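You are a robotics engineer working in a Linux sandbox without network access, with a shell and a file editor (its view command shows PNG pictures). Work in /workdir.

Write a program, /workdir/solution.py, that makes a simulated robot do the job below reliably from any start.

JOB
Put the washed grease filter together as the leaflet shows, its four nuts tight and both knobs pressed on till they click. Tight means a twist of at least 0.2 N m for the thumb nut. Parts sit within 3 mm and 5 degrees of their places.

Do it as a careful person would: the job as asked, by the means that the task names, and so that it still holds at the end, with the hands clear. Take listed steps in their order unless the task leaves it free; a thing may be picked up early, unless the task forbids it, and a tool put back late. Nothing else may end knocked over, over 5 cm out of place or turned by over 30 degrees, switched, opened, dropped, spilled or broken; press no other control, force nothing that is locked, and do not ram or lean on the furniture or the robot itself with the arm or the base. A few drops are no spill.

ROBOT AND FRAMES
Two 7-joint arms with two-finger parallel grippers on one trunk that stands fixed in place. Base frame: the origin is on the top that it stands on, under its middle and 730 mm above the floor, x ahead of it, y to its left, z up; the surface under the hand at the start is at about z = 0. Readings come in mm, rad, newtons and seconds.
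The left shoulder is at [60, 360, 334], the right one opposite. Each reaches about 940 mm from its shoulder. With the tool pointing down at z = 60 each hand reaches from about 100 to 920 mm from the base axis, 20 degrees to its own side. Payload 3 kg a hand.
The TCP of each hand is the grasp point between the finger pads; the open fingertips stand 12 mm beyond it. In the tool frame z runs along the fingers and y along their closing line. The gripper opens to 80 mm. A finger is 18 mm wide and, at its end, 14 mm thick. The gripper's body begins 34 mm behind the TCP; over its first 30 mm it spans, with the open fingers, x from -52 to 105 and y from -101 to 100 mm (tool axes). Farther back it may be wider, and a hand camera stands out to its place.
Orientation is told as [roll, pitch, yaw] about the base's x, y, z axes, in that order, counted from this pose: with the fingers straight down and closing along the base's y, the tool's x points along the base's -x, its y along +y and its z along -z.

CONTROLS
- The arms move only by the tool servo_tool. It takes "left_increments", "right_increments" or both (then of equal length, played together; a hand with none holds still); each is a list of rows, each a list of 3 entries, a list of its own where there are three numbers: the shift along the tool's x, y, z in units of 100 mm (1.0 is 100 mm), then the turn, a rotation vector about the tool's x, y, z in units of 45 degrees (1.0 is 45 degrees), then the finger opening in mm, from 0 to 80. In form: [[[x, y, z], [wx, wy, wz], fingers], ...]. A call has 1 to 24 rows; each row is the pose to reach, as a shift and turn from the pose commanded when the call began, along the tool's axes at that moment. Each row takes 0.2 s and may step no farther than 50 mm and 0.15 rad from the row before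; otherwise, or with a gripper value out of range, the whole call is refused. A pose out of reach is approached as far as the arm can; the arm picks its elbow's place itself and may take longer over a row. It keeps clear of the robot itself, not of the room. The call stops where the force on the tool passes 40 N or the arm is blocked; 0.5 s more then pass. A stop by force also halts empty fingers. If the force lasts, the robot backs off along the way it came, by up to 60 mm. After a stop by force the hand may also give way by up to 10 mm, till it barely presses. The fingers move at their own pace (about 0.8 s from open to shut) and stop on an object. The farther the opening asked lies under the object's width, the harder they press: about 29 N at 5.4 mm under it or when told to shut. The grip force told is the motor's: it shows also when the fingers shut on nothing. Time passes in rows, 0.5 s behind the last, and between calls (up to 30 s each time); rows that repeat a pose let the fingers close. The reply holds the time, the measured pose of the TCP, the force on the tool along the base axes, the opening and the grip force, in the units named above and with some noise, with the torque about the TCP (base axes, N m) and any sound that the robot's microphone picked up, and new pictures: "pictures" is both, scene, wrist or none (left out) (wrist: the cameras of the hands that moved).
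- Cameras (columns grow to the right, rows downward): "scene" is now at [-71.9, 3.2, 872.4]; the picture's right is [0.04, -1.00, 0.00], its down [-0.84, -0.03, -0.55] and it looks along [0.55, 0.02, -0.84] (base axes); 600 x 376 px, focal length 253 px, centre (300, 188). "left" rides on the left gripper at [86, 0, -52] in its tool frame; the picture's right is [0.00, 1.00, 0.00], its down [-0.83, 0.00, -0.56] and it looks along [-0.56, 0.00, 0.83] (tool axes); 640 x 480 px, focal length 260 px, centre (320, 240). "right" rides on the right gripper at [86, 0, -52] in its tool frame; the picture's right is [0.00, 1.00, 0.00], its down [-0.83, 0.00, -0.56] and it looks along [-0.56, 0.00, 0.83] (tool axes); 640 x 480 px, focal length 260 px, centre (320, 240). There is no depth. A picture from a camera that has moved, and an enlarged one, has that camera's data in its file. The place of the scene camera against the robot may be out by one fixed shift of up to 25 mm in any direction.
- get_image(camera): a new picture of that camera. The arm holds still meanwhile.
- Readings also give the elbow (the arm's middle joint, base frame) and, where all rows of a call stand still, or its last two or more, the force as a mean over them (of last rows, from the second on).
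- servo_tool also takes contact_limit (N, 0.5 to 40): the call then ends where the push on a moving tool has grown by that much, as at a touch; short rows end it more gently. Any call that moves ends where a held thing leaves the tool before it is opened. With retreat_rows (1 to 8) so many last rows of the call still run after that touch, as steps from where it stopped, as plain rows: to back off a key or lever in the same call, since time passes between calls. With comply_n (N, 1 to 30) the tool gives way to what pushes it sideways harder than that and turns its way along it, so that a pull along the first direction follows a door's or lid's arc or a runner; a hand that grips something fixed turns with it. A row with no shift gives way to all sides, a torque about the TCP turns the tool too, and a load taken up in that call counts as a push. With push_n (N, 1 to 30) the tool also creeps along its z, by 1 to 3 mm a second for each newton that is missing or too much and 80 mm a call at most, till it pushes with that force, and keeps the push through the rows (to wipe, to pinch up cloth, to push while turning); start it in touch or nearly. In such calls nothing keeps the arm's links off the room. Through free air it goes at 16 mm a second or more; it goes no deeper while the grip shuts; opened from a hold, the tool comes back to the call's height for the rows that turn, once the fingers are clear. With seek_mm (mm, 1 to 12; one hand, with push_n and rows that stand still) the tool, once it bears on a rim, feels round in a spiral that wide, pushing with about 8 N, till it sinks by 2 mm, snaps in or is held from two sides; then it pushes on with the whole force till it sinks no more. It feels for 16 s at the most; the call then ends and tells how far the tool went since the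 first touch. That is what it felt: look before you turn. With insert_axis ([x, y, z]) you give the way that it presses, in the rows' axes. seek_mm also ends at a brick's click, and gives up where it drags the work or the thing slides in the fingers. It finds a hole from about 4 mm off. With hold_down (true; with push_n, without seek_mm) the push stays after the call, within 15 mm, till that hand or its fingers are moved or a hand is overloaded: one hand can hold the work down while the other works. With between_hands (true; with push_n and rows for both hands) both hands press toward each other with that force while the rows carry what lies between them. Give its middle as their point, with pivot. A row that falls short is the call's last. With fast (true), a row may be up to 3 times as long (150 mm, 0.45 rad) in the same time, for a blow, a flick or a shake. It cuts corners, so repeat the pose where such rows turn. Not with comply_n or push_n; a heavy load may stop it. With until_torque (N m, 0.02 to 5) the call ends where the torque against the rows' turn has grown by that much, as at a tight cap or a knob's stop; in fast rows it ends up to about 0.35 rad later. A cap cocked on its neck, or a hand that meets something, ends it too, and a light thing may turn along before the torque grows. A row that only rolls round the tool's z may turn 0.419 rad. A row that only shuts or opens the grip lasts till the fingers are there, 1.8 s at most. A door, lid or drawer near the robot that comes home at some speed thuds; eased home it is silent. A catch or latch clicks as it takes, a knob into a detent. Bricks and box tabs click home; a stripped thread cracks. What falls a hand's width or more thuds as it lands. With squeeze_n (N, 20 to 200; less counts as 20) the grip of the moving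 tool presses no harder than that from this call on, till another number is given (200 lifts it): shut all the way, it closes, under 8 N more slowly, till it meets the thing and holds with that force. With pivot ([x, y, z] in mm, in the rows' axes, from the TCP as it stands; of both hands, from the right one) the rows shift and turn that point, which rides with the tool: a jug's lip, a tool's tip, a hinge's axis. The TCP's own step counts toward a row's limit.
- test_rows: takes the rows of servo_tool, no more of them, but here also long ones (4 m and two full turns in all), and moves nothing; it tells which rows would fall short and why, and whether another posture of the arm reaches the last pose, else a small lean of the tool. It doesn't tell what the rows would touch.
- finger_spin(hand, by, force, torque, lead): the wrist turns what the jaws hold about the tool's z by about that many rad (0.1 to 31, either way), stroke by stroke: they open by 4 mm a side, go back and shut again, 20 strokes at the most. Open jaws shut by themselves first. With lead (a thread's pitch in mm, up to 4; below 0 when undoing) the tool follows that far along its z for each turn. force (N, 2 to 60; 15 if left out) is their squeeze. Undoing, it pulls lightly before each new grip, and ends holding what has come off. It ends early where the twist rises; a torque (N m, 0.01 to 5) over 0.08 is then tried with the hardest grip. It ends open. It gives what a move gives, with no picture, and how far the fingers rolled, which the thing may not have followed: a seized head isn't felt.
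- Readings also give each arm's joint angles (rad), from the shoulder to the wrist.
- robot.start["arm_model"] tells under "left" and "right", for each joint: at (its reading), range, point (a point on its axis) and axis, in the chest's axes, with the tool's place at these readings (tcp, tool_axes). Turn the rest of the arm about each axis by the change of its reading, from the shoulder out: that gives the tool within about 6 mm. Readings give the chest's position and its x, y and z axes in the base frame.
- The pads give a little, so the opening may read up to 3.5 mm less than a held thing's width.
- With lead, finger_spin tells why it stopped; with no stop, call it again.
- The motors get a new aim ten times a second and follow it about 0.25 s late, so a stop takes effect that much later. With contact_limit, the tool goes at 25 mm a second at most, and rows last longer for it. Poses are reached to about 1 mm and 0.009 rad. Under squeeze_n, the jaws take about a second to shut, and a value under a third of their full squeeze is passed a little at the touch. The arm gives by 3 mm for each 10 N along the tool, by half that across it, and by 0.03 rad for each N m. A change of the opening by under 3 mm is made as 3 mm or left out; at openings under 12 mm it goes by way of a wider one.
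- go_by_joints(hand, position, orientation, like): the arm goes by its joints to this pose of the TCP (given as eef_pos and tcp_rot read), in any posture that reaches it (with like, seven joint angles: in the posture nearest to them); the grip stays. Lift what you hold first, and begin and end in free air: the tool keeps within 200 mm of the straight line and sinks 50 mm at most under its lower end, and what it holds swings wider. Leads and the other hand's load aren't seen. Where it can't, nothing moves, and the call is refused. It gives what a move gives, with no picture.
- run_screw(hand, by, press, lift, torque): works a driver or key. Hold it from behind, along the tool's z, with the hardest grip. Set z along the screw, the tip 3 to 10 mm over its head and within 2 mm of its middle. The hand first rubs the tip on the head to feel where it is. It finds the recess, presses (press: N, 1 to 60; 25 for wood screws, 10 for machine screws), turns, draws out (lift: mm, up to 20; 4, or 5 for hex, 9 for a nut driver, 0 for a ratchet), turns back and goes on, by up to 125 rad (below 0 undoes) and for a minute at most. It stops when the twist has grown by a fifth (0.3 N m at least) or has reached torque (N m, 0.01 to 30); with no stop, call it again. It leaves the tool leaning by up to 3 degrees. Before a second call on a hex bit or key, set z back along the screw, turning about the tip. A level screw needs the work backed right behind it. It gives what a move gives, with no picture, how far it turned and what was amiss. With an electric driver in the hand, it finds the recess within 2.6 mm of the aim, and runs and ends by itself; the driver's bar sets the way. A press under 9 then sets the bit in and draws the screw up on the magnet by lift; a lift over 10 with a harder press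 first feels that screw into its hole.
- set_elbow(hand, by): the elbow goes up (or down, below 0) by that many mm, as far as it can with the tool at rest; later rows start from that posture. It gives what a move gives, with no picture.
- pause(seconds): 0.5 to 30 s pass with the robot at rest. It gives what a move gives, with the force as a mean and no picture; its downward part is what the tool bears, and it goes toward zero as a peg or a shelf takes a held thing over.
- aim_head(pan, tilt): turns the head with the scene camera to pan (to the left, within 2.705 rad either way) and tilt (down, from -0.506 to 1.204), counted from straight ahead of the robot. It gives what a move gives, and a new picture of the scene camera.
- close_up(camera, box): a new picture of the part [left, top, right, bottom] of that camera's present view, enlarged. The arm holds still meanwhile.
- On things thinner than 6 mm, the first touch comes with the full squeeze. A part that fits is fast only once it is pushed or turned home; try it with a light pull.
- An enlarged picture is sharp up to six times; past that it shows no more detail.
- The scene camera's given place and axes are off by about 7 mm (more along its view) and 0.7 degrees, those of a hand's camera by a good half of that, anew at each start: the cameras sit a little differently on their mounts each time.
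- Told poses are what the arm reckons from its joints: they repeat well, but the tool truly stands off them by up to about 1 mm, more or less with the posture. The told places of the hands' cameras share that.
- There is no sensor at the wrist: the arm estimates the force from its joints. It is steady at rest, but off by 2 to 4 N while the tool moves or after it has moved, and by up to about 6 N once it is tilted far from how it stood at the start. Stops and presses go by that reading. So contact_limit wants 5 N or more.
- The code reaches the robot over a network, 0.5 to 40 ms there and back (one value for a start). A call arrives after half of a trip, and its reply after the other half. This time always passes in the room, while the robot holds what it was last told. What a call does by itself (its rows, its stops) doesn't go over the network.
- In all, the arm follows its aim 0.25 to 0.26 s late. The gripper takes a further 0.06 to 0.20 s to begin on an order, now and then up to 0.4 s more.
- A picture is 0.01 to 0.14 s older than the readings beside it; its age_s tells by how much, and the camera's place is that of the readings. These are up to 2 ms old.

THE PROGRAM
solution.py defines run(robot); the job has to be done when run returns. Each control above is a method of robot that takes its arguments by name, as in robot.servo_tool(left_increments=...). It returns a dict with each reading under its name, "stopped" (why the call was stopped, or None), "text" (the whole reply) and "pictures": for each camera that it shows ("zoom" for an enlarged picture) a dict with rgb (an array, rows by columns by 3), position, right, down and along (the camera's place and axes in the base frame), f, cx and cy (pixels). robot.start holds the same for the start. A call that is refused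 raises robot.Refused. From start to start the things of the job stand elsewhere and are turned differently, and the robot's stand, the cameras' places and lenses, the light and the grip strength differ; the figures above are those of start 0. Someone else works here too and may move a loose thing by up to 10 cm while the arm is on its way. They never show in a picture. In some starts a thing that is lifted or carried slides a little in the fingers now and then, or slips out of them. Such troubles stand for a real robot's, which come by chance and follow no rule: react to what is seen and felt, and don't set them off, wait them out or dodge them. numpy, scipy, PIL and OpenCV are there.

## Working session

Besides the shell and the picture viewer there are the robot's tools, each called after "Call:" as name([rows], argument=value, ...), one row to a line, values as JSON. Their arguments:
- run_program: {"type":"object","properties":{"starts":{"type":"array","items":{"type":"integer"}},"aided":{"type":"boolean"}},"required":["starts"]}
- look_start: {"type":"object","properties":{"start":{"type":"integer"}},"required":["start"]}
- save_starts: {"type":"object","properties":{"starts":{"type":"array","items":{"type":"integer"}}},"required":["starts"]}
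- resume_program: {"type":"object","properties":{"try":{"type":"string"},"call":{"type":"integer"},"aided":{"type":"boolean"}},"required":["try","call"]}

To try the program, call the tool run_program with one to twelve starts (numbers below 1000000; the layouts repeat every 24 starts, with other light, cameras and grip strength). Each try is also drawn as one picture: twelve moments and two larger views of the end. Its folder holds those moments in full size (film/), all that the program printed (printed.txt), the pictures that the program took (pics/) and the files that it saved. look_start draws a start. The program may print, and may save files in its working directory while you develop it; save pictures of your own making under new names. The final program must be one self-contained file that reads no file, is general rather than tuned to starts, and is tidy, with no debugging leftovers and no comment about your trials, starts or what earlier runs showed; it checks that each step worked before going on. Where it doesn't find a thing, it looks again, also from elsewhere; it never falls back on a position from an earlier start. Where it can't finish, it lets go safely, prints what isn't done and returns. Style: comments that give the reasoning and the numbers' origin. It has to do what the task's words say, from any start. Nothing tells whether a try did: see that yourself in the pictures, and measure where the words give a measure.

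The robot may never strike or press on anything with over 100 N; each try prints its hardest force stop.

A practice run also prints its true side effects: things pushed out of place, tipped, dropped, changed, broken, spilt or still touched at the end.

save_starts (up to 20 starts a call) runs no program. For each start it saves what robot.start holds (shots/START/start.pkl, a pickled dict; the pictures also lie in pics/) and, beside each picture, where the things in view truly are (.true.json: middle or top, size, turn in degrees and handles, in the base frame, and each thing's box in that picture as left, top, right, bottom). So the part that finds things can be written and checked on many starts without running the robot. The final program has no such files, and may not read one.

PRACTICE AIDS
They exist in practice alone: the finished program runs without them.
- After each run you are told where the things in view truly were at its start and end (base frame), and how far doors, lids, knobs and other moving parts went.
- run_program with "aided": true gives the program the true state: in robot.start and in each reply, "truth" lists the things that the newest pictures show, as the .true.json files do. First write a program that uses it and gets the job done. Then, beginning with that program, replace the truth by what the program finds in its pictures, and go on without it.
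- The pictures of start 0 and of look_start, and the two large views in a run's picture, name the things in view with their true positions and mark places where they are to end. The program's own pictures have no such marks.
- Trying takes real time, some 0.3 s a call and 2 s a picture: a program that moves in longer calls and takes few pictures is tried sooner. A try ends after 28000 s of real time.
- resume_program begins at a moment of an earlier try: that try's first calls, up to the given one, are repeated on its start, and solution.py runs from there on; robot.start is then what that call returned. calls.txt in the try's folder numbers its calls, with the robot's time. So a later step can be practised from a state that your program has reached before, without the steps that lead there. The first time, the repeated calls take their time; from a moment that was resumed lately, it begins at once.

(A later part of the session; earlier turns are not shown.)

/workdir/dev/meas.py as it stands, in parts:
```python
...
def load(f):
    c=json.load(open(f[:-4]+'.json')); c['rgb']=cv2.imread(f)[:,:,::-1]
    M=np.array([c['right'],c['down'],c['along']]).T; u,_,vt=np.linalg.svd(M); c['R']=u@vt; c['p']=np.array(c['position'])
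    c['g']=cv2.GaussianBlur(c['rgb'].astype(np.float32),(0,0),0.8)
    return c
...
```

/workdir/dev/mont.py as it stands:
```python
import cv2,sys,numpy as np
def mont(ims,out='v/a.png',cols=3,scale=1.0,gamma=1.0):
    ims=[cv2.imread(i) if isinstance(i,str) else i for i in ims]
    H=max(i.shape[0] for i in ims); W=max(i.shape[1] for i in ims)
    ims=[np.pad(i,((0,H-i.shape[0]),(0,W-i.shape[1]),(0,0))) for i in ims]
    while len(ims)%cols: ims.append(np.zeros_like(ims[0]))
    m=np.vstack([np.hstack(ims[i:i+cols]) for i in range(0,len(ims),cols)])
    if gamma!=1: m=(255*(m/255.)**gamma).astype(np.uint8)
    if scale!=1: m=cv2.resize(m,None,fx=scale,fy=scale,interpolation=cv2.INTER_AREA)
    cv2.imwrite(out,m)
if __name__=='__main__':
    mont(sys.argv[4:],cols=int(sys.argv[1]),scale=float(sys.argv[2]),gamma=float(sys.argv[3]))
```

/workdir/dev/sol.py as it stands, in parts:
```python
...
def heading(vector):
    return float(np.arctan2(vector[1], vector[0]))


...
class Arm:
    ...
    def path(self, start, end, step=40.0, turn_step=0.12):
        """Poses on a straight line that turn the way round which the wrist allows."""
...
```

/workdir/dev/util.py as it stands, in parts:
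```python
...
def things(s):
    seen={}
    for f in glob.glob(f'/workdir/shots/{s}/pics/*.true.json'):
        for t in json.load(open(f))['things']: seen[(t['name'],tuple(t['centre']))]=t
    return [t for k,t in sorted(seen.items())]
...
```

```bash
cd /workdir && cat src/30_vision.py src/50_arm.py
```

```text
# ------------------------------------------------------------------- pictures and edge fits

class View:
    """A picture with its camera's pose, and the things that may be in the way in it."""

    def __init__(self, picture, mount=np.eye(4), screens=()):
        axes = np.array([picture["right"], picture["down"], picture["along"]], float).T
        self.told = pose(Rotation.from_matrix(axes).as_matrix(), picture["position"])
        self.mount, self.screens = mount, list(screens)
        self.focal = picture["f"]
        self.centre = np.array([picture["cx"], picture["cy"]]) - 0.5     # to pixel middles
        self.rgb = np.asarray(picture["rgb"], np.float32)
        self.levels = {}

    @property
    def camera(self):
        return self.told @ self.mount

    @property
    def eye(self):
        return self.camera[:3, 3]

    def project(self, points):
        local = apply(inverse(self.camera), points)
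        depth = np.maximum(local[..., 2], 1e-3)
        return local[..., :2] / depth[..., None] * self.focal + self.centre, depth

    def frames(self, points):
        pixels, _ = self.project(points)
        return ((pixels > 3) & (pixels < np.array(self.rgb.shape[1::-1]) - 4)).all(axis=-1)

    def sees(self, points, others=()):
        seen = self.frames(points)
        for shape, place in self.screens + list(others):
            back = inverse(place)
            seen[seen] = ~shape.hides(apply(back, points[seen]), apply(back, self.eye), 0.5)
        return seen

    def slide(self, point, height):
        """Where the sight line through a point is at another height."""
        return self.eye + (point - self.eye) * (height - self.eye[2]) / (point[2] - self.eye[2])

    def smoothed(self, blur):
        """The picture blurred by so many pixels, and the step that its grain alone makes.
        The square root lets edges in the dark count like those in the light."""
        if blur not in self.levels:
            image = cv2.GaussianBlur(np.sqrt(self.rgb + 6), (0, 0), blur)
            steps = image[::4, 2 * blur:] - image[::4, :-2 * blur]
            self.levels[blur] = image, float(np.median(np.linalg.norm(steps, axis=2)))
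        return self.levels[blur]


def sample(image, pixels):
    pixels = pixels.astype(np.float32)
    return cv2.remap(image, pixels[..., 0], pixels[..., 1], cv2.INTER_LINEAR,
                     borderMode=cv2.BORDER_REPLICATE)


def match_edges(shape, place, view, reach, others=()):
    """Search the picture across each visible edge point of a shape, about reach mm each way.
    Gives the points, the directions of search, how far off the picture's edge lies in them,
    and how clear it is (0 to 1)."""
    eye = view.eye
    points, tangents = shape.edges_seen_from(apply(inverse(place), eye))
    points, tangents = apply(place, points), tangents @ place[:3, :3].T
    normals = np.cross(unit(points - eye), tangents)
    keep = view.sees(points, others) & (np.linalg.norm(normals, axis=1) > 0.2)   # not end-on
    points, normals = points[keep], unit(normals[keep])
    if not len(points):
        return points, normals, np.zeros(0), np.zeros(0)
    pixels, depth = view.project(points)
    across = normals @ view.camera[:3, :2]
    mm_per_pixel = depth * np.linalg.norm(across, axis=1) / view.focal
    across = unit(across)
    width = np.maximum(reach / mm_per_pixel, 1.0)
    blur = int(2 ** np.clip(np.round(np.log2(np.median(width) / 3)), 0, 3))
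    image, grain = view.smoothed(blur)
    count = int(min(np.ceil(3 * np.median(width) / blur), 24)) + 3
    offsets = np.arange(-count, count + 1) * blur / 2
    track = pixels[:, None] + across[:, None] * offsets[:, None]
    aside = across[:, None, ::-1] * (-blur, blur)
    left, right = sample(image, track - aside), sample(image, track + aside)
    middle = (left + right) / 2
    step = ((middle[:, 4:] - middle[:, :-4]) ** 2).sum(axis=2)
    skew = ((left - right)[:, 2:-2] ** 2).sum(axis=2)
    clear = np.maximum(step - skew, 0) / (step + skew + (3 * grain + 0.05) ** 2)
    step = np.sqrt(step)
    before, peak, after = step[:, :-2], step[:, 1:-1], step[:, 2:]
    found = offsets[3:-3] + blur / 4 * (before - after) / np.minimum(before - 2 * peak + after,
                                                                     -1e-6)
    clear = np.where((peak >= before) & (peak > after), clear[:, 1:-1], 0)
    merit = clear * peak ** 0.3 * np.exp(-(found / width[:, None]) ** 2)
    best = np.arange(len(points)), merit.argmax(axis=1)
    off = np.where(clear[best] > 0, found[best], 0)
    return points, normals, off * mm_per_pixel, clear[best] * np.exp(-(off / width) ** 2)


class Fit:
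    """A shape's pose, adjusted till its edges lie on those in some views.

    slack is how far the first guess may be off: along and about the axes (x, y, z) of `axes`.
    support is the share of the visible edge points that the pictures bear out; score also
    counts how many there are, which makes different attitudes of one part comparable."""

    def __init__(self, shape, guess, views, reaches, slack=(10, 10, 10, 0.3, 0.3, 0.3),
                 others=(), axes=np.eye(3)):
        self.shape, self.place = shape, guess
        into = np.kron(np.eye(2), axes)
        prior = into @ np.diag(1 / np.square(slack)) @ into.T
        for reach in reaches:
            middle = self.middle
            points, normals, off, weight = self.matches(views, reach, others)
            rows = np.c_[normals, np.cross(points - middle, normals)]
            moved = np.r_[middle - apply(guess, shape.middle),
                          turn_of(self.place @ inverse(guess))]
            step, trust = np.zeros(6), weight
            for _ in range(4):
                # Neighbouring points share their errors, so each counts as only `reach` exact.
                weighted = rows.T * trust / reach ** 2
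                step = np.linalg.solve(weighted @ rows + prior, weighted @ off - prior @ moved)
                trust = weight / (1 + (2.5 * (off - rows @ step) / reach) ** 2)
            self.place = shift(*step[:3]) @ turned_about(self.place, middle, turn(step[3:]))
        self.points, _, _, self.borne = self.matches(views, reaches[-1], others)
        self.support = float(self.borne.mean()) if len(self.borne) > 20 else 0.0
        self.score = float((self.borne - 0.3).sum())

    @property
    def middle(self):
        return apply(self.place, self.shape.middle)

    def matches(self, views, reach, others):
        found = [match_edges(self.shape, self.place, view, reach, others) for view in views]
        return [np.concatenate(column) for column in zip(*found)]


def best_fit(shape, guesses, views, coarse, fine, keep=3, **options):
    """Fit every guess roughly, and the best few finely."""
    rough = sorted((Fit(shape, guess, views, coarse, **options) for guess in guesses),
                   key=lambda fit: -fit.score)
    return max((Fit(shape, fit.place, views, fine, **options) for fit in rough[:keep]),
               key=lambda fit: fit.score)


# ----------------------------------------------------------------------------------- arms

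DOWN = pose(np.diag([-1.0, 1.0, -1.0]))        # the tool at roll = pitch = yaw = 0
TURN_STEP = np.radians(0.5)
HAND_FOCAL, HAND_PICTURE = 260.5, np.array([640.0, 480.0])


def tool_at(place, yaw=0.0, pitch=0.0):
    return shift(*place) @ turn(yaw * Z) @ turn(pitch * Y) @ DOWN


class Arm:
    """One arm with its gripper and camera. Both arms share `latest`, the newest reply."""

    def __init__(self, robot, side, latest):
        self.robot, self.side, self.latest = robot, side, latest
        self.sign = 1 if side == "left" else -1
        self.shoulder = np.array(robot.start["arm_model"][side]["point"][0]) + robot.start[
            "chest position"]
        self.aim, self.opening = self.tool, 80.0
        self.mount = np.eye(4)                 # the camera's true pose in its told one

    def read(self, name):
        return self.latest[f"{self.side}_{name}"]

    @property
    def tool(self):
        axes = Rotation.from_euler("xyz", self.read("tcp_rot")).as_matrix()
        return pose(axes, self.read("eef_pos")) @ DOWN

    @property
    def gap(self):
        return self.read("finger_gap")

    def call(self, control, **arguments):
        reply = getattr(self.robot, control)(**arguments)
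        self.latest.update(reply)
        return reply

    def lean_and_twist(self, tool):
        """A tool's orientation as a lean from straight down (a rotation vector) after a twist
        about the vertical. The twist counts from the middle of the last joint's range, which
        is 45 degrees off the line from the shoulder, and so runs from -2.86 to 2.86."""
        lean = swing(-Z, tool[:3, 2])
        yaw = heading((inverse(lean) @ tool @ DOWN)[:3, 0])
        return turn_of(lean), wrap(yaw - self.mid_yaw(tool[:3, 3]))

    def mid_yaw(self, place):
        return heading(place - self.shoulder) - self.sign * np.pi / 4

    def path(self, start, end, step=40.0, turn_step=0.12):
        """Poses on a straight line that turn the way round which the wrist allows."""
        (lean, twist), (last_lean, last_twist) = map(self.lean_and_twist, (start, end))
        spin = last_twist - twist + wrap(self.mid_yaw(end[:3, 3]) - self.mid_yaw(start[:3, 3]))
        count = int(max(length(end[:3, 3] - start[:3, 3]) / step,
                        (abs(spin) + length(last_lean - lean)) / turn_step)) + 1
        yaw = twist + self.mid_yaw(start[:3, 3])
        return [shift(*(start[:3, 3] + part * (end[:3, 3] - start[:3, 3])))
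                @ turn(lean + part * (last_lean - lean)) @ tool_at((0, 0, 0), yaw + part * spin)
                for part in np.arange(1, count + 1) / count]

    def rows(self, poses):
        steps = [inverse(self.aim) @ target for target in poses]
        return {f"{self.side}_increments": [
            [(step[:3, 3] / 100).tolist(), (turn_of(step) / (np.pi / 4)).tolist(), self.opening]
            for step in steps]}

    def follow(self, poses, **options):
        """Play some poses. Rows count from the pose last commanded, so that is kept track of;
        after a stop or a push only the measured pose tells where it is."""
        reply = self.call("servo_tool", **self.rows(poses), **options)
        self.aim = poses[-1]
        if reply["stopped"] or self.error(self.aim) > 2.5:
            self.aim = self.tool
        return reply

    def move(self, target, step=40.0, **options):
        """Go straight to a pose. The reply's "stopped" tells of anything in the way."""
        for _ in range(6):
            poses = self.path(self.aim, target, step)
            reply = self.follow(poses[:22], **options)
            if reply["stopped"] or len(poses) <= 22:
                break
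        return reply

    def move_by(self, vector, step=40.0, **options):
        return self.move(shift(*vector) @ self.aim, step, **options)

    def settle(self, target):
        """Come as close to a pose as the motors can. They take their aim in whole steps of
        1 mm and half a degree along and about the base's axes, so only such steps are asked."""
        for _ in range(3):
            tool = self.tool
            steps = np.round(0.9 * np.r_[target[:3, 3] - tool[:3, 3],
                                         turn_of(target @ inverse(tool)) / TURN_STEP])
            if not steps.any():
                break
            self.move(shift(*steps[:3])
                      @ turned_about(self.aim, self.aim[:3, 3], turn(steps[3:] * TURN_STEP)))

    def error(self, target, lever=100.0):
        """How far the tool is from a pose, with its turn counted at a lever's end."""
        off = inverse(self.tool) @ target
        return max(length(off[:3, 3]), lever * length(turn_of(off)))

    def grip(self, opening, **options):
        self.opening = float(opening)
        return self.follow([self.aim] * 2, **options)

    def snap(self, box):
        return self.robot.close_up(camera=self.side, box=[float(edge) for edge in box]
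                                   )["pictures"]["zoom"]

    def view(self, picture):
        return View(picture, self.mount, [(make_hand(self.gap, False), self.tool)])

    def look(self, points, margin=12.0):
        """A view enlarged so that it just holds these points and a margin in mm."""
        local = apply(inverse(self.tool @ HAND_CAMERA @ self.mount), points)
        depth = np.maximum(local[:, 2:], 30)
        low, high = (np.clip(pick((local[:, :2] + side * margin) / depth, axis=0) * HAND_FOCAL
                             + HAND_PICTURE / 2, 0, HAND_PICTURE)
                     for side, pick in ((-1, np.min), (1, np.max)))
        half = HAND_PICTURE / 2 * max(((high - low) / HAND_PICTURE).max(), 1 / 6)
        middle = np.clip((low + high) / 2, half, HAND_PICTURE - half)
        return self.view(self.snap([*(middle - half), *(middle + half)]))

    def look_wide(self):
        """The whole picture at twice its size, joined from four close-ups. Each has an
        exposure of its own, which is evened out along the seams."""
        pictures = [self.snap([x, y, x + 320, y + 240]) for y in (0, 240) for x in (0, 320)]
        a, b, c, d = (np.asarray(picture["rgb"], np.float32) for picture in pictures)

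        def evened(tile, own_edge, other_edge):
            return tile * np.median((other_edge.mean(axis=2) + 1) / (own_edge.mean(axis=2) + 1))

        b, c = evened(b, b[:, :2], a[:, -2:]), evened(c, c[:2], a[-2:])
        d = evened(d, d[:2], b[-2:])
        return self.view(dict(pictures[0], rgb=np.vstack([np.hstack([a, b]), np.hstack([c, d])])))
```

```bash
cd /workdir && cat src/40_find.py; cat dev/util.py dev/t5.py t5.sh dev/t5.sh 2>/dev/null
```

```text
# ------------------------------------------------------------- finding things from overhead

class Plan:
    """A view redrawn as seen from straight above, true to scale at one height."""
    CELL = 1.25                    # mm; about what an overhead picture resolves

    def __init__(self, view, height):
        self.view, self.height = view, height
        # As far as the arms reach ahead, and as wide as the picture is sharp.
        self.origin = np.array([130.0, view.eye[1] - 550])
        self.size = (round(720 / self.CELL), round(1100 / self.CELL))
        cells = np.stack(np.meshgrid(*map(np.arange, self.size), indexing="ij"), axis=-1)
        points = self.point(cells)
        self.rgb = sample(cv2.GaussianBlur(view.rgb, (0, 0), 0.7), view.project(points)[0])
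        self.inside = view.frames(points)

    def point(self, cell):
        ground = self.origin + np.asarray(cell) * self.CELL
        return np.concatenate([ground, np.full_like(ground[..., :1], self.height)], axis=-1)

    def edge_field(self):
        """Two layers from which cos(2a) * first + sin(2a) * second is near 1 on any clear
        edge that faces direction a, whatever its contrast, and near -1 on one across it."""
        image = cv2.GaussianBlur(np.sqrt(self.rgb + 6), (0, 0), 0.6)
        dx, dy = np.gradient(image, axis=(0, 1))
        xx, yy, xy = (cv2.GaussianBlur((a * b).sum(axis=2), (0, 0), 0.7)
                      for a, b in ((dx, dx), (dy, dy), (dx, dy)))
        floor = 12 * np.median((xx + yy)[self.inside]) + 0.004
        return np.dstack([xx - yy, 2 * xy]) * (self.inside / (xx + yy + floor))[..., None]


def peaks(image, span, least):
    """Rows and columns of the local maxima over a least value."""
    highest = cv2.dilate(image, np.ones((span, span), np.uint8))
    return np.argwhere((image >= highest) & (image > least))


def find_oblongs(view, size, top, end_heights):
    """Poses of the rectangles of this size (length, width) whose long edges lie at height top
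    and whose ends lie at one of end_heights, the clearest first."""
    plan = Plan(view, top)
    fields = {height: Plan(view, height).edge_field().astype(np.float32)
              for height in {top, *end_heights}}
    long, wide = (round(side / plan.CELL / 2) for side in size)
    canvas = int(np.hypot(*plan.size))
    found = []
    for yaw in np.arange(0, np.pi, 2.4 * plan.CELL / size[0] * 2):     # ends move by 2 cells
        cos, sin = np.cos(yaw), np.sin(yaw)
        # Canvas (column, row) to plan (column, row); the canvas's rows count along the length.
        warp = np.array([[cos, sin, 0], [-sin, cos, 0]])
        warp[:, 2] = np.array(plan.size[::-1]) / 2 - warp[:, :2] @ (canvas / 2, canvas / 2)
        facing = {height: cv2.warpAffine(field @ np.float32([np.cos(2 * yaw), np.sin(2 * yaw)]),
                                         warp, (canvas, canvas),
                                         flags=cv2.INTER_LINEAR | cv2.WARP_INVERSE_MAP)
                  for height, field in fields.items()}
        sides = cv2.dilate(cv2.blur(-facing[top], (1, 2 * long)), np.ones((1, 3), np.uint8))
        sides = np.minimum(np.roll(sides, wide, axis=1), np.roll(sides, -wide, axis=1))
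        score = np.zeros_like(sides)
        for height in end_heights:
            ends = cv2.dilate(cv2.blur(facing[height], (2 * wide, 1)), np.ones((3, 1), np.uint8))
            ends = np.minimum(np.roll(ends, long, axis=0), np.roll(ends, -long, axis=0))
            score = np.maximum(score, np.maximum(sides, 0) * (np.maximum(ends, 0) + 0.15))
        score = np.sqrt(score / 1.15)
        rows, columns = peaks(score, 9, 0.18).T
        cells = np.c_[columns, rows, np.ones(len(rows))] @ warp[::-1].T
        found.append(np.c_[score[rows, columns], plan.point(cells), np.full(len(rows), yaw)])
    found, spots = np.vstack(found), []
    while len(found) and len(spots) < 200:
        best = found[found[:, 0].argmax()]
        spots.append(shift(*best[1:4]) @ turn(best[4] * Z))
        found = found[(np.linalg.norm(found[:, 1:4] - best[1:4], axis=1) > 10)
                      | (np.abs(wrap(2 * (found[:, 4] - best[4]))) > 0.4)]
    return spots


def find_blobs(view, shape, height):
    """Places and contrasts of spots the size of a nut or knob, the clearest first. Brass is
    yellower than the blue mat and the grey table. The black knobs return less blue than
    either, and are less green than a shadow on the mat."""
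    plan = Plan(view, height)
    red, green, blue = np.moveaxis(np.log(plan.rgb + 12), 2, 0)
    yellow = (red + green) / 2 - blue
    layer = yellow if shape is NUT else -blue - np.abs(green - red) - 2 * np.maximum(yellow, 0)
    layer = cv2.GaussianBlur(layer, (0, 0), 4 / plan.CELL)
    radius = 21 / plan.CELL
    around = np.array([np.roll(layer, (round(radius * np.cos(a)), round(radius * np.sin(a))),
                               axis=(0, 1)) for a in np.arange(12) * np.pi / 6])
    # The median lets a part stand out that has the dark floor, or a shadow, on one side.
    contrast = (layer - np.median(around, axis=0)) * plan.inside
    contrast = cv2.GaussianBlur(contrast, (0, 0), 3 / plan.CELL)
    cells = sorted(peaks(contrast, 15, 0.5 if shape is NUT else 0.3), key=lambda cell: -contrast[tuple(cell)])
    return [(plan.point(cell), contrast[tuple(cell)]) for cell in cells]


def attitudes(shape, middle, directions=8):
    """The ways in which a nut or knob can rest, with its head's middle at a place: upright,
    on its head, on its rim, or leaning on rim and foot."""
    ways = [np.eye(4), turn(np.pi * X)]
    ways += [turn(yaw * Z) @ turn(tilt * X) for tilt in (np.pi / 2, shape.lean)
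             for yaw in np.arange(directions) * 2 * np.pi / directions]
    return [shift(*middle) @ way @ shift(*-shape.middle) for way in ways]


def ground_at(mat, points, margin=0.0):
    """The height of mat or table under some points, with the mat taken wider by a margin."""
    local = apply(inverse(mat), points)[..., :2]
    return MAT_TOP * (np.abs(local) < MAT.boxes[0, 1, :2] + margin).all(axis=-1)


def at_rest(shape, spot, mat, margin):
    """A baffle's or bar's pose when it is laid down at a level spot. Across the mat's edge it
    tilts: it rests on the plane over the ground that lets its middle come lowest."""
    grid = shape.size * [(x, y, 0) for x in np.linspace(-0.5, 0.5, 35)
                         for y in np.linspace(-0.5, 0.5, 9)]
    ground = ground_at(mat, apply(spot, grid), margin)
    z, *slopes = linprog([1, 0, 0], -np.c_[np.ones(len(grid)), grid[:, :2]], -ground,
                         bounds=(None, None)).x
    return shift(*spot[:2, 3], z) @ pose(spot[:3, :3]) @ swing(Z, Z - (*slopes, 0))


def find_frame(view):
    """The frame's fit, or None."""
    guesses = [guess @ shift(z=-RIM)
               for guess in find_oblongs(view, (304, 190), MAT_TOP + RIM, [MAT_TOP + RIM])[:6]]
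    if not guesses:
        return None
    fit = best_fit(FRAME, guesses, [view], (5, 4, 3, 2), (2, 1.5, 1, 1),
                   slack=(10, 10, 4, 0.02, 0.02, 0.1))
    return fit if fit.support > 0.4 else None


def find_mat(views, frame):
    """The mat's fit, or None. The frame stands on it, and as a rule 61 mm before its middle."""
    usual = shift(*frame[:2, 3]) @ turn(wrap(2 * heading(frame[:3, 0]) - np.pi) / 2 * Z) @ shift(61)
    for spread in ([0], range(-100, 101, 20)):
        fit = best_fit(MAT, [usual @ shift(x, y) for x in spread for y in spread], views, (12, 6),
                       (4, 3, 2), slack=(20, 20, 1, 0.003, 0.003, 0.1), others=[(FRAME, frame)])
        if fit.support > 0.4:
            return fit
    return None


def find_leaflet(views, mat):
    """The leaflet's fit, or None. It stands between the robot and the mat and faces away from
    the robot; its foot is sought as a line, then its place along that line."""
    plan = Plan(views[0], LEAFLET_LEAN[2, 3])
    field = plan.edge_field()
    along = np.linspace(-1, 1, 60)[:, None]
    feet = np.stack(np.meshgrid(np.arange(140, mat[0, 3] - 185, 1.5), views[0].eye[1] + np.arange(-240, 241, 60),
                                indexing="ij"), axis=-1).reshape(-1, 1, 2)
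    lines = []
    for yaw in np.arange(-0.5, 0.5, 0.01):
        cells = (feet + 200 * along * (-np.sin(yaw), np.cos(yaw)) - plan.origin) / plan.CELL
        score = (sample(field, cells[..., ::-1]) @ (np.cos(2 * yaw), np.sin(2 * yaw))).mean(axis=1)
        lines += [(score[i], shift(*feet[i, 0]) @ turn(yaw * Z)) for i in np.argsort(-score)[:4]]
    kept = []
    for _, line in sorted(lines, key=lambda entry: -entry[0]):
        if len(kept) < 6 and all(np.abs(apply(inverse(other) @ line, [200 * Y, -200 * Y])[:, 0]).max()
                                 > 6 for other in kept):
            kept.append(line)
    guesses = [line @ shift(y=y) @ LEAFLET_LEAN for line in kept for y in range(-150, 151, 10)]
    fit = best_fit(LEAFLET, guesses, views, (6, 3), (4, 3, 2, 1.5), keep=6,
                   slack=(10, 10, 2, 0.01, 0.01, 0.05))
    return fit if fit.support > 0.2 else None


def greenness(view, points):
    """How much more green than red the picture shows at some points. This tells the mat from
    steel and table even in shadow, where all of them turn blue."""
    red, green, _ = np.log(sample(view.rgb, view.project(points)[0][None])[0] + 12).T
    return green - red


def mat_level(view, mat):
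    """The greenness half way between that of the mat and that of the table before it."""
    strip = np.linspace((0, -450, 0), (0, 450, 0), 90)
    levels = []
    for x, z in ((-165, MAT_TOP), (-190, 0)):
        points = apply(mat, strip + (x, 0, z))
        seen = view.sees(points)
        if not seen.any():
            return np.inf
        levels.append(np.median(greenness(view, points)[seen]))
    return np.mean(levels)


def on_table(mat, point):
    """The table ends just beyond the mat, and 250 mm to each side of it."""
    x, y, _ = apply(inverse(mat), point)
    return x < 200 and abs(y) < 700


def find_steel(view, shape, mat, screens):
    """Fits of what may be baffles or bars of one kind, on the mat or across its edge."""
    height = shape.size[2]
    top = MAT_TOP + height
    face = np.array([(x, y, 0) for x in np.linspace(-0.45, 0.45, 24) for y in (-0.3, 0, 0.3)])
    level, fits = mat_level(view, mat), []
    for spot in find_oblongs(view, shape.size[:2], top, [top, MAT_TOP + SHEET]):
        points = apply(spot, face * shape.size)
        steel = view.sees(points, screens) & (greenness(view, points) < level)
        if (len(fits) == 16 or not on_table(mat, spot[:3, 3])
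                or steel.reshape(6, -1).mean(axis=1).min() < 0.55):      # in every sixth of it
            continue
        guesses = []
        for margin in (-10, 0, 10):
            guess = at_rest(shape, spot, mat, margin)
            middle = apply(guess, height * Z)
            guess = shift(*view.slide(spot[:3, 3], middle[2]) - middle) @ guess
            if not any(np.allclose(guess, other, atol=0.01) for other in guesses):
                guesses.append(guess)
        # Those long edges that were found may be the lower ones.
        guesses += [guess @ shift(y=y) for guess in guesses for y in (-5, 5)]
        fits.append(best_fit(shape, guesses, [view], (3, 2), (1.5, 1, 1), keep=2, others=screens,
                             slack=(6, 6, 1.5, 0.04, 0.01, 0.1), axes=spot[:3, :3]))
    for fit in fits:
        # Only the ends tell a short baffle from a long one, or a bar from the mat's edge.
        along = apply(inverse(fit.place), fit.points)[:, 0]
        ends = [fit.borne[side * along > shape.size[0] / 2 - 0.5] for side in (-1, 1)]
        fit.merit = np.sqrt(fit.support * min(end.sum() / (len(end) + 1) for end in ends))
    return [fit for fit in fits if fit.merit > 0.3]


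def find_round(view, shape, mat, screens):
    """Fits of what may be nuts or knobs. From afar their edges tell little, so the colour's
    contrast counts toward their merit."""
    fits = []
    for point, contrast in find_blobs(view, shape, MAT_TOP + shape.size[2] * 0.7):
        if (len(fits) == 6 or not on_table(mat, point)
                or not view.sees(point + np.array([20 * Y, -20 * Y]), screens).any()
                or not view.sees(point[None], screens)[0]
                or any(other.distance(apply(inverse(place), [point])) < 7
                       for other, place in screens)):
            continue
        ground = ground_at(mat, point)
        guesses = attitudes(shape, view.slide(point, ground + 11))
        guesses += [shift(*view.slide(point, ground + shape.middle[2])[:2] + (x, y), ground)
                    for x in (-5, 0, 5) for y in (-5, 0, 5)]
        fit = best_fit(shape, guesses, [view], (4, 2.5), (2, 1.5, 1), others=screens,
                       slack=(6, 6, 3, 0.1, 0.1, 0.3))
        fit.merit = min(contrast, 1.0) * fit.support
        fits.append(fit)
    return [fit for fit in fits if fit.merit > 0.15]


def overlap(first, second):
    """Whether two fits claim the same piece of ground."""
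    def covers(fit, other):
        spine = np.linspace(-0.4, 0.4, 25)[:, None] * other.shape.size * X + other.shape.middle
        local = apply(inverse(fit.place) @ other.place, spine) - fit.shape.middle
        return (np.abs(local) < np.maximum(fit.shape.size / 2, (0, 0, 14)) + 2).all(axis=1).any()
    return covers(first, second) or covers(second, first)


def find_parts(view, mat, screens):
    """Fits of all loose parts in a view. Where two overlap, the better one stands."""
    parts = []
    for finder, shapes in ((find_steel, (SHORT, LONG, BAR)), (find_round, (NUT,)),
                           (find_round, (KNOB,))):
        known = screens + [(part.shape, part.place) for part in parts if part.merit > 0.45]
        fits = [fit for shape in shapes for fit in finder(view, shape, mat, known)]
        for fit in sorted(fits, key=lambda fit: -fit.merit):
            if not any(overlap(fit, part) for part in parts):
                parts.append(fit)
    return parts


def find_mount(view, opening):
    """The hand camera's true pose in its told one, from where its fingers show; or None.
    It is off by some 2.3 mm across its view, 3.6 mm along it and 0.25 degrees."""
    tool = view.told @ inverse(HAND_CAMERA)
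    guesses = [shift(*view.told[:3, :3] @ (right, down, along)) @ tool for right in range(-6, 7, 3)
               for down in range(-6, 7, 4) for along in (-6, 0, 6)]
    fit = best_fit(make_finger_edges(opening), guesses, [view], (3, 2, 1.5), (1, 0.7, 0.5, 0.3),
                   slack=(4, 4, 4, 0.01, 0.01, 0.01))
    return inverse(view.told) @ tool @ inverse(fit.place) @ view.told if fit.support > 0.6 else None


import json,glob,cv2,numpy as np,time
from sol import *
from mont import mont
np.set_printoptions(precision=2,suppress=True,linewidth=160)
def pic(f):
    c=json.load(open(f[:-4]+'.json')); c['rgb']=cv2.imread(f)[:,:,::-1]; return c
def things(s):
    seen={}
    for f in glob.glob(f'/workdir/shots/{s}/pics/*.true.json'):
        for t in json.load(open(f))['things']: seen[(t['name'],tuple(t['centre']))]=t
    return [t for k,t in sorted(seen.items())]
def mosaic(run,k):
    t=[pic(f'/workdir/runs/{run}/pics/{k+i:03d}_zoom.png') for i in range(4)]
    c=dict(t[0]); r=[x['rgb'].astype(np.float32) for x in t]
    def g(a,b): return np.median((a.mean(-1)+1)/(b.mean(-1)+1))
    r[1]*=g(r[0][:,-2:],r[1][:,:2]); r[2]*=g(r[0][-2:],r[2][:2]); r[3]*=g(r[1][-2:],r[3][:2])
    c['rgb']=np.vstack([np.hstack(r[:2]),np.hstack(r[2:])]); return View(c)
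def draw(view,items,im=None):
    if im is None: im=np.clip(view.rgb[:,:,::-1],0,255).astype(np.uint8).copy()
    for sh,pl in items:
        P,N,off,w=match_edges(sh,pl,view,0.6)
        uv,_=view.project(P)
        for u,q in zip(uv,w): cv2.circle(im,tuple(np.round(u*16).astype(int).tolist()),14,(0,255,0) if q>.4 else (0,0,255),-1,cv2.LINE_AA,4)
    return im
import pickle,functools,os
@functools.lru_cache(None)
def mount_of(s,h):
    f=f'/workdir/dev/mounts/{s}{h}.npy'
    if not os.path.exists(f):
        os.makedirs('/workdir/dev/mounts',exist_ok=True)
        d=pickle.load(open(f'/workdir/shots/{s}/start.pkl','rb')); np.save(f,find_mount(View(d['pictures'][h]),80))
    return np.load(f)
def sview(s,h):
    v=mosaic(f'008_start{s}',3 if h=='right' else 7); v.mount=mount_of(s,h); v.screens=[(make_hand(0,False),v.told@inverse(HAND_CAMERA))]; return v
from util import *
import sys
NM={SHORT:'short baffle',LONG:'long baffle',BAR:'clamp bar',KNOB:'lifting knob',NUT:'thumb nut'}
for s in map(int,sys.argv[1:]):
    th=things(s); fr,mat,l=pickle.load(open(f'mounts/scene{s}.pkl','rb')); scr=[(FRAME_BLOCK,fr),(LEAFLET,l)]
    for h,sg in (('right',-1),('left',1)):
        t=time.time(); v=sview(s,h); kept=find_parts(v,mat,scr); kept=[f for f in kept if (f.middle[1]-fr[1,3])*sg>-130]
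        print(s,h[0],round(time.time()-t),end=' ')
        for sh in NM:
            T=[np.array(x['centre']) for x in th if x['name']==NM[sh] and (x['centre'][1]-fr[1,3])*sg>-130]; K=[f for f in kept if f.shape is sh]
            q=lambda f:round(f.merit,2)
            if T or K: print(sh.name[-4:] if sh in ROUND else sh.name[:2],[max([q(f) for f in K if length(f.middle[:2]-c[:2])<6],default=-1) for c in T],*[(q(f),*np.round(f.middle).astype(int).tolist()) for f in K if min([length(f.middle[:2]-c[:2]) for c in T]+[99])>=6],end=' ')
        print()
export OMP_NUM_THREADS=1; (python3 t5.py 0 3 4 6 7 8 > /tmp/a.txt 2>&1 &  python3 t5.py 9 10 11 1 2 5 > /tmp/b.txt 2>&1; wait); cat /tmp/a.txt /tmp/b.txt | tr -d "'," | sed 's/np.float32(\([0-9.]*\))/\1/g; s/np.float64(\([0-9.]*\))/\1/g'
```

View /workdir/start0/pics/000_scene.png

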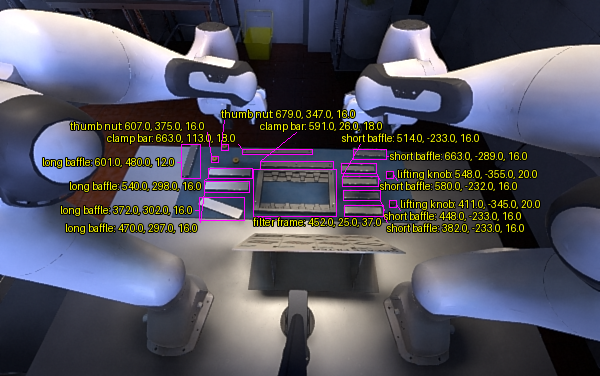

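```bash
cd /workdir && cat dev/exp4.py dev/mont.py dev/build.sh; ls runs/013_start1 runs/013_start1/pics runs/007_start8/pics dev/mounts v | head -150; cat runs/013_start1/calls.txt | head -30; python3 -c "
import sys; sys.path.insert(0,'dev')
import os; os.chdir('dev')
from util import *
for t in things(1): print(t)
"
```

```text
def run(robot):
    import pickle
    latest=dict(robot.start); L=Arm(robot,'left',latest); R=Arm(robot,'right',latest)
    F=[t for t in robot.start['truth'] if t['name']=='filter frame'][0]; c=np.array(F['centre'],float)
    out=[]
    L.move(tool_at((400,520,330))); R.move(tool_at((400,-520,330)))
    for A in (R,L):
        A.move(tool_at((520,A.sign*330,410),0,.3))
        for o in (30,80):
            A.grip(o)
            for b in ([0,240,320,480],[320,240,640,480]) if o==80 else ([160,240,480,480],): out.append((A.side,'f',A.gap,A.tool,A.snap(b)))
        p=(c[0]+74,c[1]+A.sign*60,100)
        for yaw in np.array([-1.57,0,1.57,3.14])*-A.sign:
            A.move(tool_at(p,yaw)); out.append((A.side,'y',A.gap,A.tool,A.snap([0,0,640,480])))
        A.grip(10)
        T=tool_at((c[0],c[1],40),np.pi*-A.sign); A.move(shift(z=60)@T); A.move(T)
        r=A.move_by((0,0,-30),2.,contact_limit=8); print(A.side,A.tool[2,3],A.read('wrist_force'),r['stopped'][:60])
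        A.move_by((0,0,100)); A.move(tool_at((400,A.sign*520,330)))
    pickle.dump((c,F['yaw'],out),open('cal.pkl','wb'))
import cv2,sys,numpy as np
def mont(ims,out='v/a.png',cols=3,scale=1.0,gamma=1.0):
    ims=[cv2.imread(i) if isinstance(i,str) else i for i in ims]
    H=max(i.shape[0] for i in ims); W=max(i.shape[1] for i in ims)
    ims=[np.pad(i,((0,H-i.shape[0]),(0,W-i.shape[1]),(0,0))) for i in ims]
    while len(ims)%cols: ims.append(np.zeros_like(ims[0]))
    m=np.vstack([np.hstack(ims[i:i+cols]) for i in range(0,len(ims),cols)])
    if gamma!=1: m=(255*(m/255.)**gamma).astype(np.uint8)
    if scale!=1: m=cv2.resize(m,None,fx=scale,fy=scale,interpolation=cv2.INTER_AREA)
    cv2.imwrite(out,m)
if __name__=='__main__':
    mont(sys.argv[4:],cols=int(sys.argv[1]),scale=float(sys.argv[2]),gamma=float(sys.argv[3]))
cd /workdir; cat src/*.py > solution.py; cp solution.py dev/sol.py
dev/mounts:
0left.npy
0right.npy
10left.npy
10right.npy
11left.npy
11right.npy
1left.npy
1right.npy
2left.npy
2right.npy
3left.npy
3right.npy
4left.npy
4right.npy
5left.npy
5right.npy
6left.npy
6right.npy
7left.npy
7right.npy
8left.npy
8right.npy
9left.npy
9right.npy
scene0.pkl
scene1.pkl
scene10.pkl
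scene11.pkl
scene2.pkl
scene3.pkl
scene4.pkl
scene5.pkl
scene6.pkl
scene7.pkl
scene8.pkl
scene9.pkl

runs/007_start8/pics:
000_left.json
000_left.png
000_right.json
000_right.png
000_scene.json
000_scene.png
002_zoom.json
002_zoom.png
004_zoom.json
004_zoom.png
007_zoom.json
007_zoom.png
009_zoom.json
009_zoom.png
011_zoom.json
011_zoom.png
015_zoom.json
015_zoom.png
018_zoom.json
018_zoom.png
020_zoom.json
020_zoom.png
023_zoom.json
023_zoom.png
024_zoom.json
024_zoom.png
025_right.json
025_right.png
026_zoom.json
026_zoom.png
027_zoom.json
027_zoom.png
028_zoom.json
028_zoom.png
029_zoom.json
029_zoom.png
030_right.json
030_right.png
031_zoom.json
031_zoom.png
032_zoom.json
032_zoom.png
033_zoom.json
033_zoom.png
034_zoom.json
034_zoom.png
035_right.json
035_right.png
037_zoom.json
037_zoom.png
038_zoom.json
038_zoom.png
039_zoom.json
039_zoom.png
040_zoom.json
040_zoom.png
041_right.json
041_right.png
042_zoom.json
042_zoom.png
043_zoom.json
043_zoom.png
044_zoom.json
044_zoom.png
045_zoom.json
045_zoom.png
046_right.json
046_right.png
048_zoom.json
048_zoom.png
049_zoom.json
049_zoom.png
050_zoom.json
050_zoom.png
051_zoom.json
051_zoom.png

runs/013_start1:
cal.pkl
calls.txt
film
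film.png
pics
printed.txt
solution.py

runs/013_start1/pics:
000_left.json
000_left.png
000_right.json
000_right.png
000_scene.json
000_scene.png
006_zoom.json
006_zoom.png
008_zoom.json
008_zoom.png
009_zoom.json
009_zoom.png
012_zoom.json
012_zoom.png
014_zoom.json
014_zoom.png
017_zoom.json
017_zoom.png
019_zoom.json
019_zoom.png
033_zoom.json
033_zoom.png
035_zoom.json
035_zoom.png
1 2.3 s servo_tool
2 4.6 s servo_tool
3 7.1 s servo_tool
4 9.4 s servo_tool
5 9.4 s close_up
6 10.9 s servo_tool
7 10.9 s close_up
8 11.0 s close_up
9 14.7 s servo_tool
10 14.7 s close_up
11 18.1 s servo_tool
12 18.1 s close_up
13 21.4 s servo_tool
14 21.4 s close_up
15 24.8 s servo_tool
16 24.8 s close_up
17 26.7 s servo_tool
18 27.9 s servo_tool
19 28.8 s servo_tool
20 32.1 s servo_tool
21 33.2 s servo_tool
22 38.1 s servo_tool
23 39.8 s servo_tool
24 42.3 s servo_tool
25 44.6 s servo_tool
26 44.6 s close_up
27 46.1 s servo_tool
28 46.1 s close_up
29 46.2 s close_up
30 50.1 s servo_tool
{'name': 'clamp bar', 'centre': [576.0, 18.0, 18.0], 'size': [304.0, 24.0, 19.0], 'yaw': 90.0, 'tilt': 0, 'foot_top_z': [8.0, 27.0], 'box': [0, 150, 204, 174]}
{'name': 'clamp bar', 'centre': [632.0, 19.0, 18.0], 'size': [304.0, 24.0, 19.0], 'yaw': 90.0, 'tilt': 0, 'foot_top_z': [8.0, 27.0], 'box': [0, 196, 215, 217]}
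{'name': 'filter frame', 'centre': [437.0, 18.0, 37.0], 'size': [304.0, 190.0, 58.0], 'yaw': 90.0, 'tilt': 0, 'foot_top_z': [8.0, 66.0], 'box': [0, 0, 189, 126]}
{'name': 'lifting knob', 'centre': [427.0, -419.0, 20.0], 'size': [27.0, 27.0, 24.0], 'yaw': -34.0, 'tilt': 0, 'foot_top_z': [8.0, 32.0]}
{'name': 'lifting knob', 'centre': [461.0, -349.0, 20.0], 'size': [27.0, 27.0, 24.0], 'yaw': -44.0, 'tilt': 0, 'foot_top_z': [8.0, 32.0]}
{'name': 'long baffle', 'centre': [385.0, 289.0, 16.0], 'size': [36.0, 170.0, 16.0], 'yaw': -180.0, 'tilt': 0, 'foot_top_z': [8.0, 24.0]}
{'name': 'long baffle', 'centre': [455.0, 290.0, 16.0], 'size': [36.0, 170.0, 16.0], 'yaw': -180.0, 'tilt': 0, 'foot_top_z': [8.0, 24.0], 'box': [194, 0, 402, 53]}
{'name': 'long baffle', 'centre': [525.0, 290.0, 16.0], 'size': [36.0, 170.0, 16.0], 'yaw': -180.0, 'tilt': 0, 'foot_top_z': [8.0, 24.0], 'box': [214, 94, 390, 135]}
{'name': 'long baffle', 'centre': [595.0, 290.0, 16.0], 'size': [36.0, 170.0, 16.0], 'yaw': -180.0, 'tilt': 0, 'foot_top_z': [8.0, 24.0], 'box': [229, 163, 381, 197]}
{'name': 'short baffle', 'centre': [351.0, -277.0, 16.0], 'size': [36.0, 140.0, 16.0], 'yaw': 174.0, 'tilt': 0, 'foot_top_z': [8.0, 24.0]}
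{'name': 'short baffle', 'centre': [432.0, -240.0, 16.0], 'size': [36.0, 140.0, 16.0], 'yaw': -180.0, 'tilt': 0, 'foot_top_z': [8.0, 24.0]}
{'name': 'short baffle', 'centre': [498.0, -240.0, 16.0], 'size': [36.0, 140.0, 16.0], 'yaw': -180.0, 'tilt': 0, 'foot_top_z': [8.0, 24.0]}
{'name': 'short baffle', 'centre': [590.0, -212.0, 16.0], 'size': [36.0, 140.0, 16.0], 'yaw': 135.0, 'tilt': 0, 'foot_top_z': [8.0, 24.0]}
{'name': 'short baffle', 'centre': [622.0, -429.0, 16.0], 'size': [36.0, 140.0, 16.0], 'yaw': 3.0, 'tilt': 0, 'foot_top_z': [8.0, 24.0]}
{'name': 'thumb nut', 'centre': [395.0, 466.0, 16.0], 'size': [25.0, 25.0, 16.0], 'yaw': 117.0, 'tilt': 0, 'foot_top_z': [8.0, 24.0]}
{'name': 'thumb nut', 'centre': [659.0, 286.0, 16.0], 'size': [25.0, 25.0, 16.0], 'yaw': -155.0, 'tilt': 0, 'foot_top_z': [8.0, 24.0], 'box': [293, 217, 313, 238]}
```

```bash
cd /workdir && python3 dev/mont.py 3 0.7 0.7 runs/007_start8/pics/0{25_right,26_zoom,27_zoom,30_right,35_right,41_right}.png && python3 -c "
import sys; sys.path.insert(0,'dev')
import os; os.chdir('dev')
from util import *
for s in range(12):
    fr,mat,l=pickle.load(open(f'mounts/scene{s}.pkl','rb'))
    print(s,fr[:3,3],round(np.degrees(heading(fr[:3,0]))),'mat',mat[:2,3],'leaf',l[:3,3],round(np.degrees(heading(l[:3,1]))-90,1))
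"
```

```text
0 [454.46  25.26   6.46] 91 mat [513.55  25.64] leaf [285.86 -47.29   4.54] 0.9
1 [436.91  17.54   7.28] 90 mat [496.98  17.41] leaf [281.91 -35.72   5.91] -3.6
2 [439.94  10.7    6.19] 90 mat [499.46   9.97] leaf [294.08 -80.92   3.12] -3.2
3 [ 499.5  -154.25    6.7 ] 90 mat [ 559.26 -153.  ] leaf [304.05 -86.02   4.14] -3.8
4 [ 490.82 -140.81    6.07] 90 mat [ 550.86 -139.46] leaf [ 329.31 -147.77    3.  ] 4.9
5 [445.2   30.33   6.03] 90 mat [506.41  28.6 ] leaf [294.07 -83.14   1.6 ] -0.2
6 [450.7    2.61   6.51] 90 mat [510.37   2.9 ] leaf [291.15  58.52   6.07] -7.2
7 [443.16  23.78   5.63] 90 mat [506.22  23.36] leaf [292.18 -77.72   6.18] 0.9
8 [433.27 -87.11   5.39] 90 mat [494.07 -86.84] leaf [290.66  -0.04   2.63] 2.0
9 [448.81  41.     5.52] 90 mat [509.24  40.05] leaf [278.34  52.03   4.43] -2.7
10 [431.65  12.73   6.58] 90 mat [491.48  12.49] leaf [263.61 -45.07   3.04] -1.4
11 [446.58  12.54   6.42] 91 mat [508.6   14.14] leaf [282.03  50.41   2.5 ] 3.2
```

View /workdir/v/a.png

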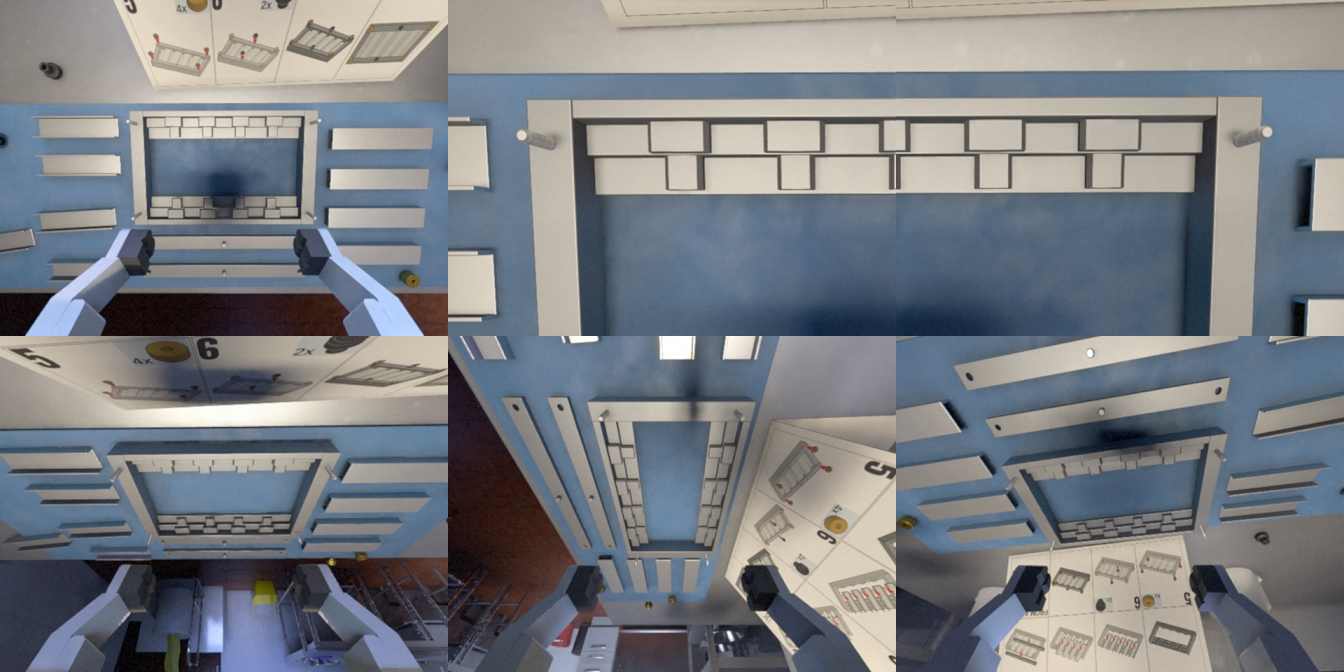

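```bash
cd /workdir && python3 -c "
import pickle,numpy as np
np.set_printoptions(precision=1,suppress=True,linewidth=200)
for s in [0,1,2,3,4,8,27,30]:
    d=pickle.load(open(f'shots/{s}/start.pkl','rb'))
    print(s,np.array(d['arm_model']['left']['point'][:2]).ravel(),d['chest position'],d['left_eef_pos'],d['right_eef_pos'],d['left_finger_gap'],d['left_tcp_rot'],d['right_tcp_rot'])
print(d.keys()); print(d['arm_model']['left'])
"; tail -12 runs/013_start1/printed.txt | cut -c1-400
```

```text
0 [ 60. 360.   0.  60. 360.   0.] [0.2, 0.1, 334.0] [558.2, 215.7, 288.0] [484.0, -210.0, 332.0] 79.9 [0.0, -0.002, 0.001] [0.0, 0.0, 0.0]
1 [ 60. 360.   0.  60. 360.   0.] [-0.1, 0.0, 333.9] [568.5, 304.5, 257.5] [481.5, -187.4, 303.3] 80.1 [0.0, -0.002, 0.0] [0.0, 0.0, 0.0]
2 [ 60. 360.   0.  60. 360.   0.] [-0.0, 0.1, 333.9] [567.3, 289.4, 348.0] [665.9, -205.0, 285.2] 80.0 [0.0, 0.0, 0.002] [0.0, 0.0, 0.0]
3 [ 60. 360.   0.  60. 360.   0.] [0.1, 0.1, 334.1] [639.6, 45.5, 280.4] [448.7, -404.0, 326.1] 80.0 [0.0, 0.0, 0.0] [0.0, 0.0, -0.002]
4 [ 60. 360.   0.  60. 360.   0.] [-0.2, 0.1, 334.0] [578.6, 128.2, 345.3] [446.0, -338.3, 315.3] 80.0 [0.0, 0.0, 0.0] [0.0, 0.0, 0.0]
8 [ 60. 360.   0.  60. 360.   0.] [0.1, -0.2, 333.8] [537.2, 157.6, 301.7] [517.4, -329.7, 256.9] 80.0 [0.0, 0.0, 0.0] [0.0, 0.0, 0.0]
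27 [ 60. 360.   0.  60. 360.   0.] [-0.0, -0.1, 334.0] [584.1, 88.0, 261.3] [493.2, -366.2, 260.4] 79.9 [0.0, 0.0, 0.0] [0.0, 0.0, -0.002]
30 [ 60. 360.   0.  60. 360.   0.] [-0.1, -0.2, 334.0] [633.7, 254.2, 272.9] [627.3, -295.6, 292.0] 80.0 [0.0, 0.0, 0.0] [0.0, 0.0, 0.0]
dict_keys(['stopped', 'text', 'time_s', 'left_eef_pos', 'left_tcp_rot', 'left_wrist_force', 'left_torque', 'left_finger_gap', 'left_grasp_force', 'left_joint angles', 'left_elbow', 'right_eef_pos', 'right_tcp_rot', 'right_wrist_force', 'right_torque', 'right_finger_gap', 'right_grasp_force', 'right_joint angles', 'right_elbow', 'chest position', 'chest axes', 'head pan, tilt', 'pictures', 'arm_model'])
{'at': [0.10263, 0.16441, 0.08273, 2.01708, -0.01606, 0.96011, 0.19373], 'range': [[-2.86234, 2.86234], [-1.72788, 1.72788], [-2.86234, 2.86234], [0.10472, 3.03687], [-2.86234, 2.86234], [-0.57596, 3.12414], [-3.64774, 2.07694]], 'point': [[60.0, 360.0, 0.0], [60.0, 360.0, 0.0], [111.5, 354.7, 311.8], [191.4, 339.6, 298.3], [546.9, 271.3, 145.9], [546.9, 271.3, 145.9], [633.4, 254.3, 39.0]], 'axis': [[0.0, 0.0, -1.0], [0.1024, 0.9947, 0.0], [-0.1628, 0.0168, -0.9865], [0.1831, 0.983, -0.0135], [-0.8043, 0.1577, 0.5729], [0.1922, 0.9814, -0.0003], [-0.0007, 0.0005, 1.0]], 'slides': [False, False, False, False, False, False, False], 'tcp': [633.4, 254.3, -61.0], 'tool_axes': [[-1.0, -0.0004, -0.0007], [-0.0004, 1.0, -0.0005], [0.0007, -0.0005, -1.0]]}
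right 20.2 [0.6, -1.1, 0.4] stopped in row 14 (right hand): the force on the tool change
left 20.7 [-0.6, 0.2, 0.2] stopped in row 13 (left hand): the force on the tool changed
```

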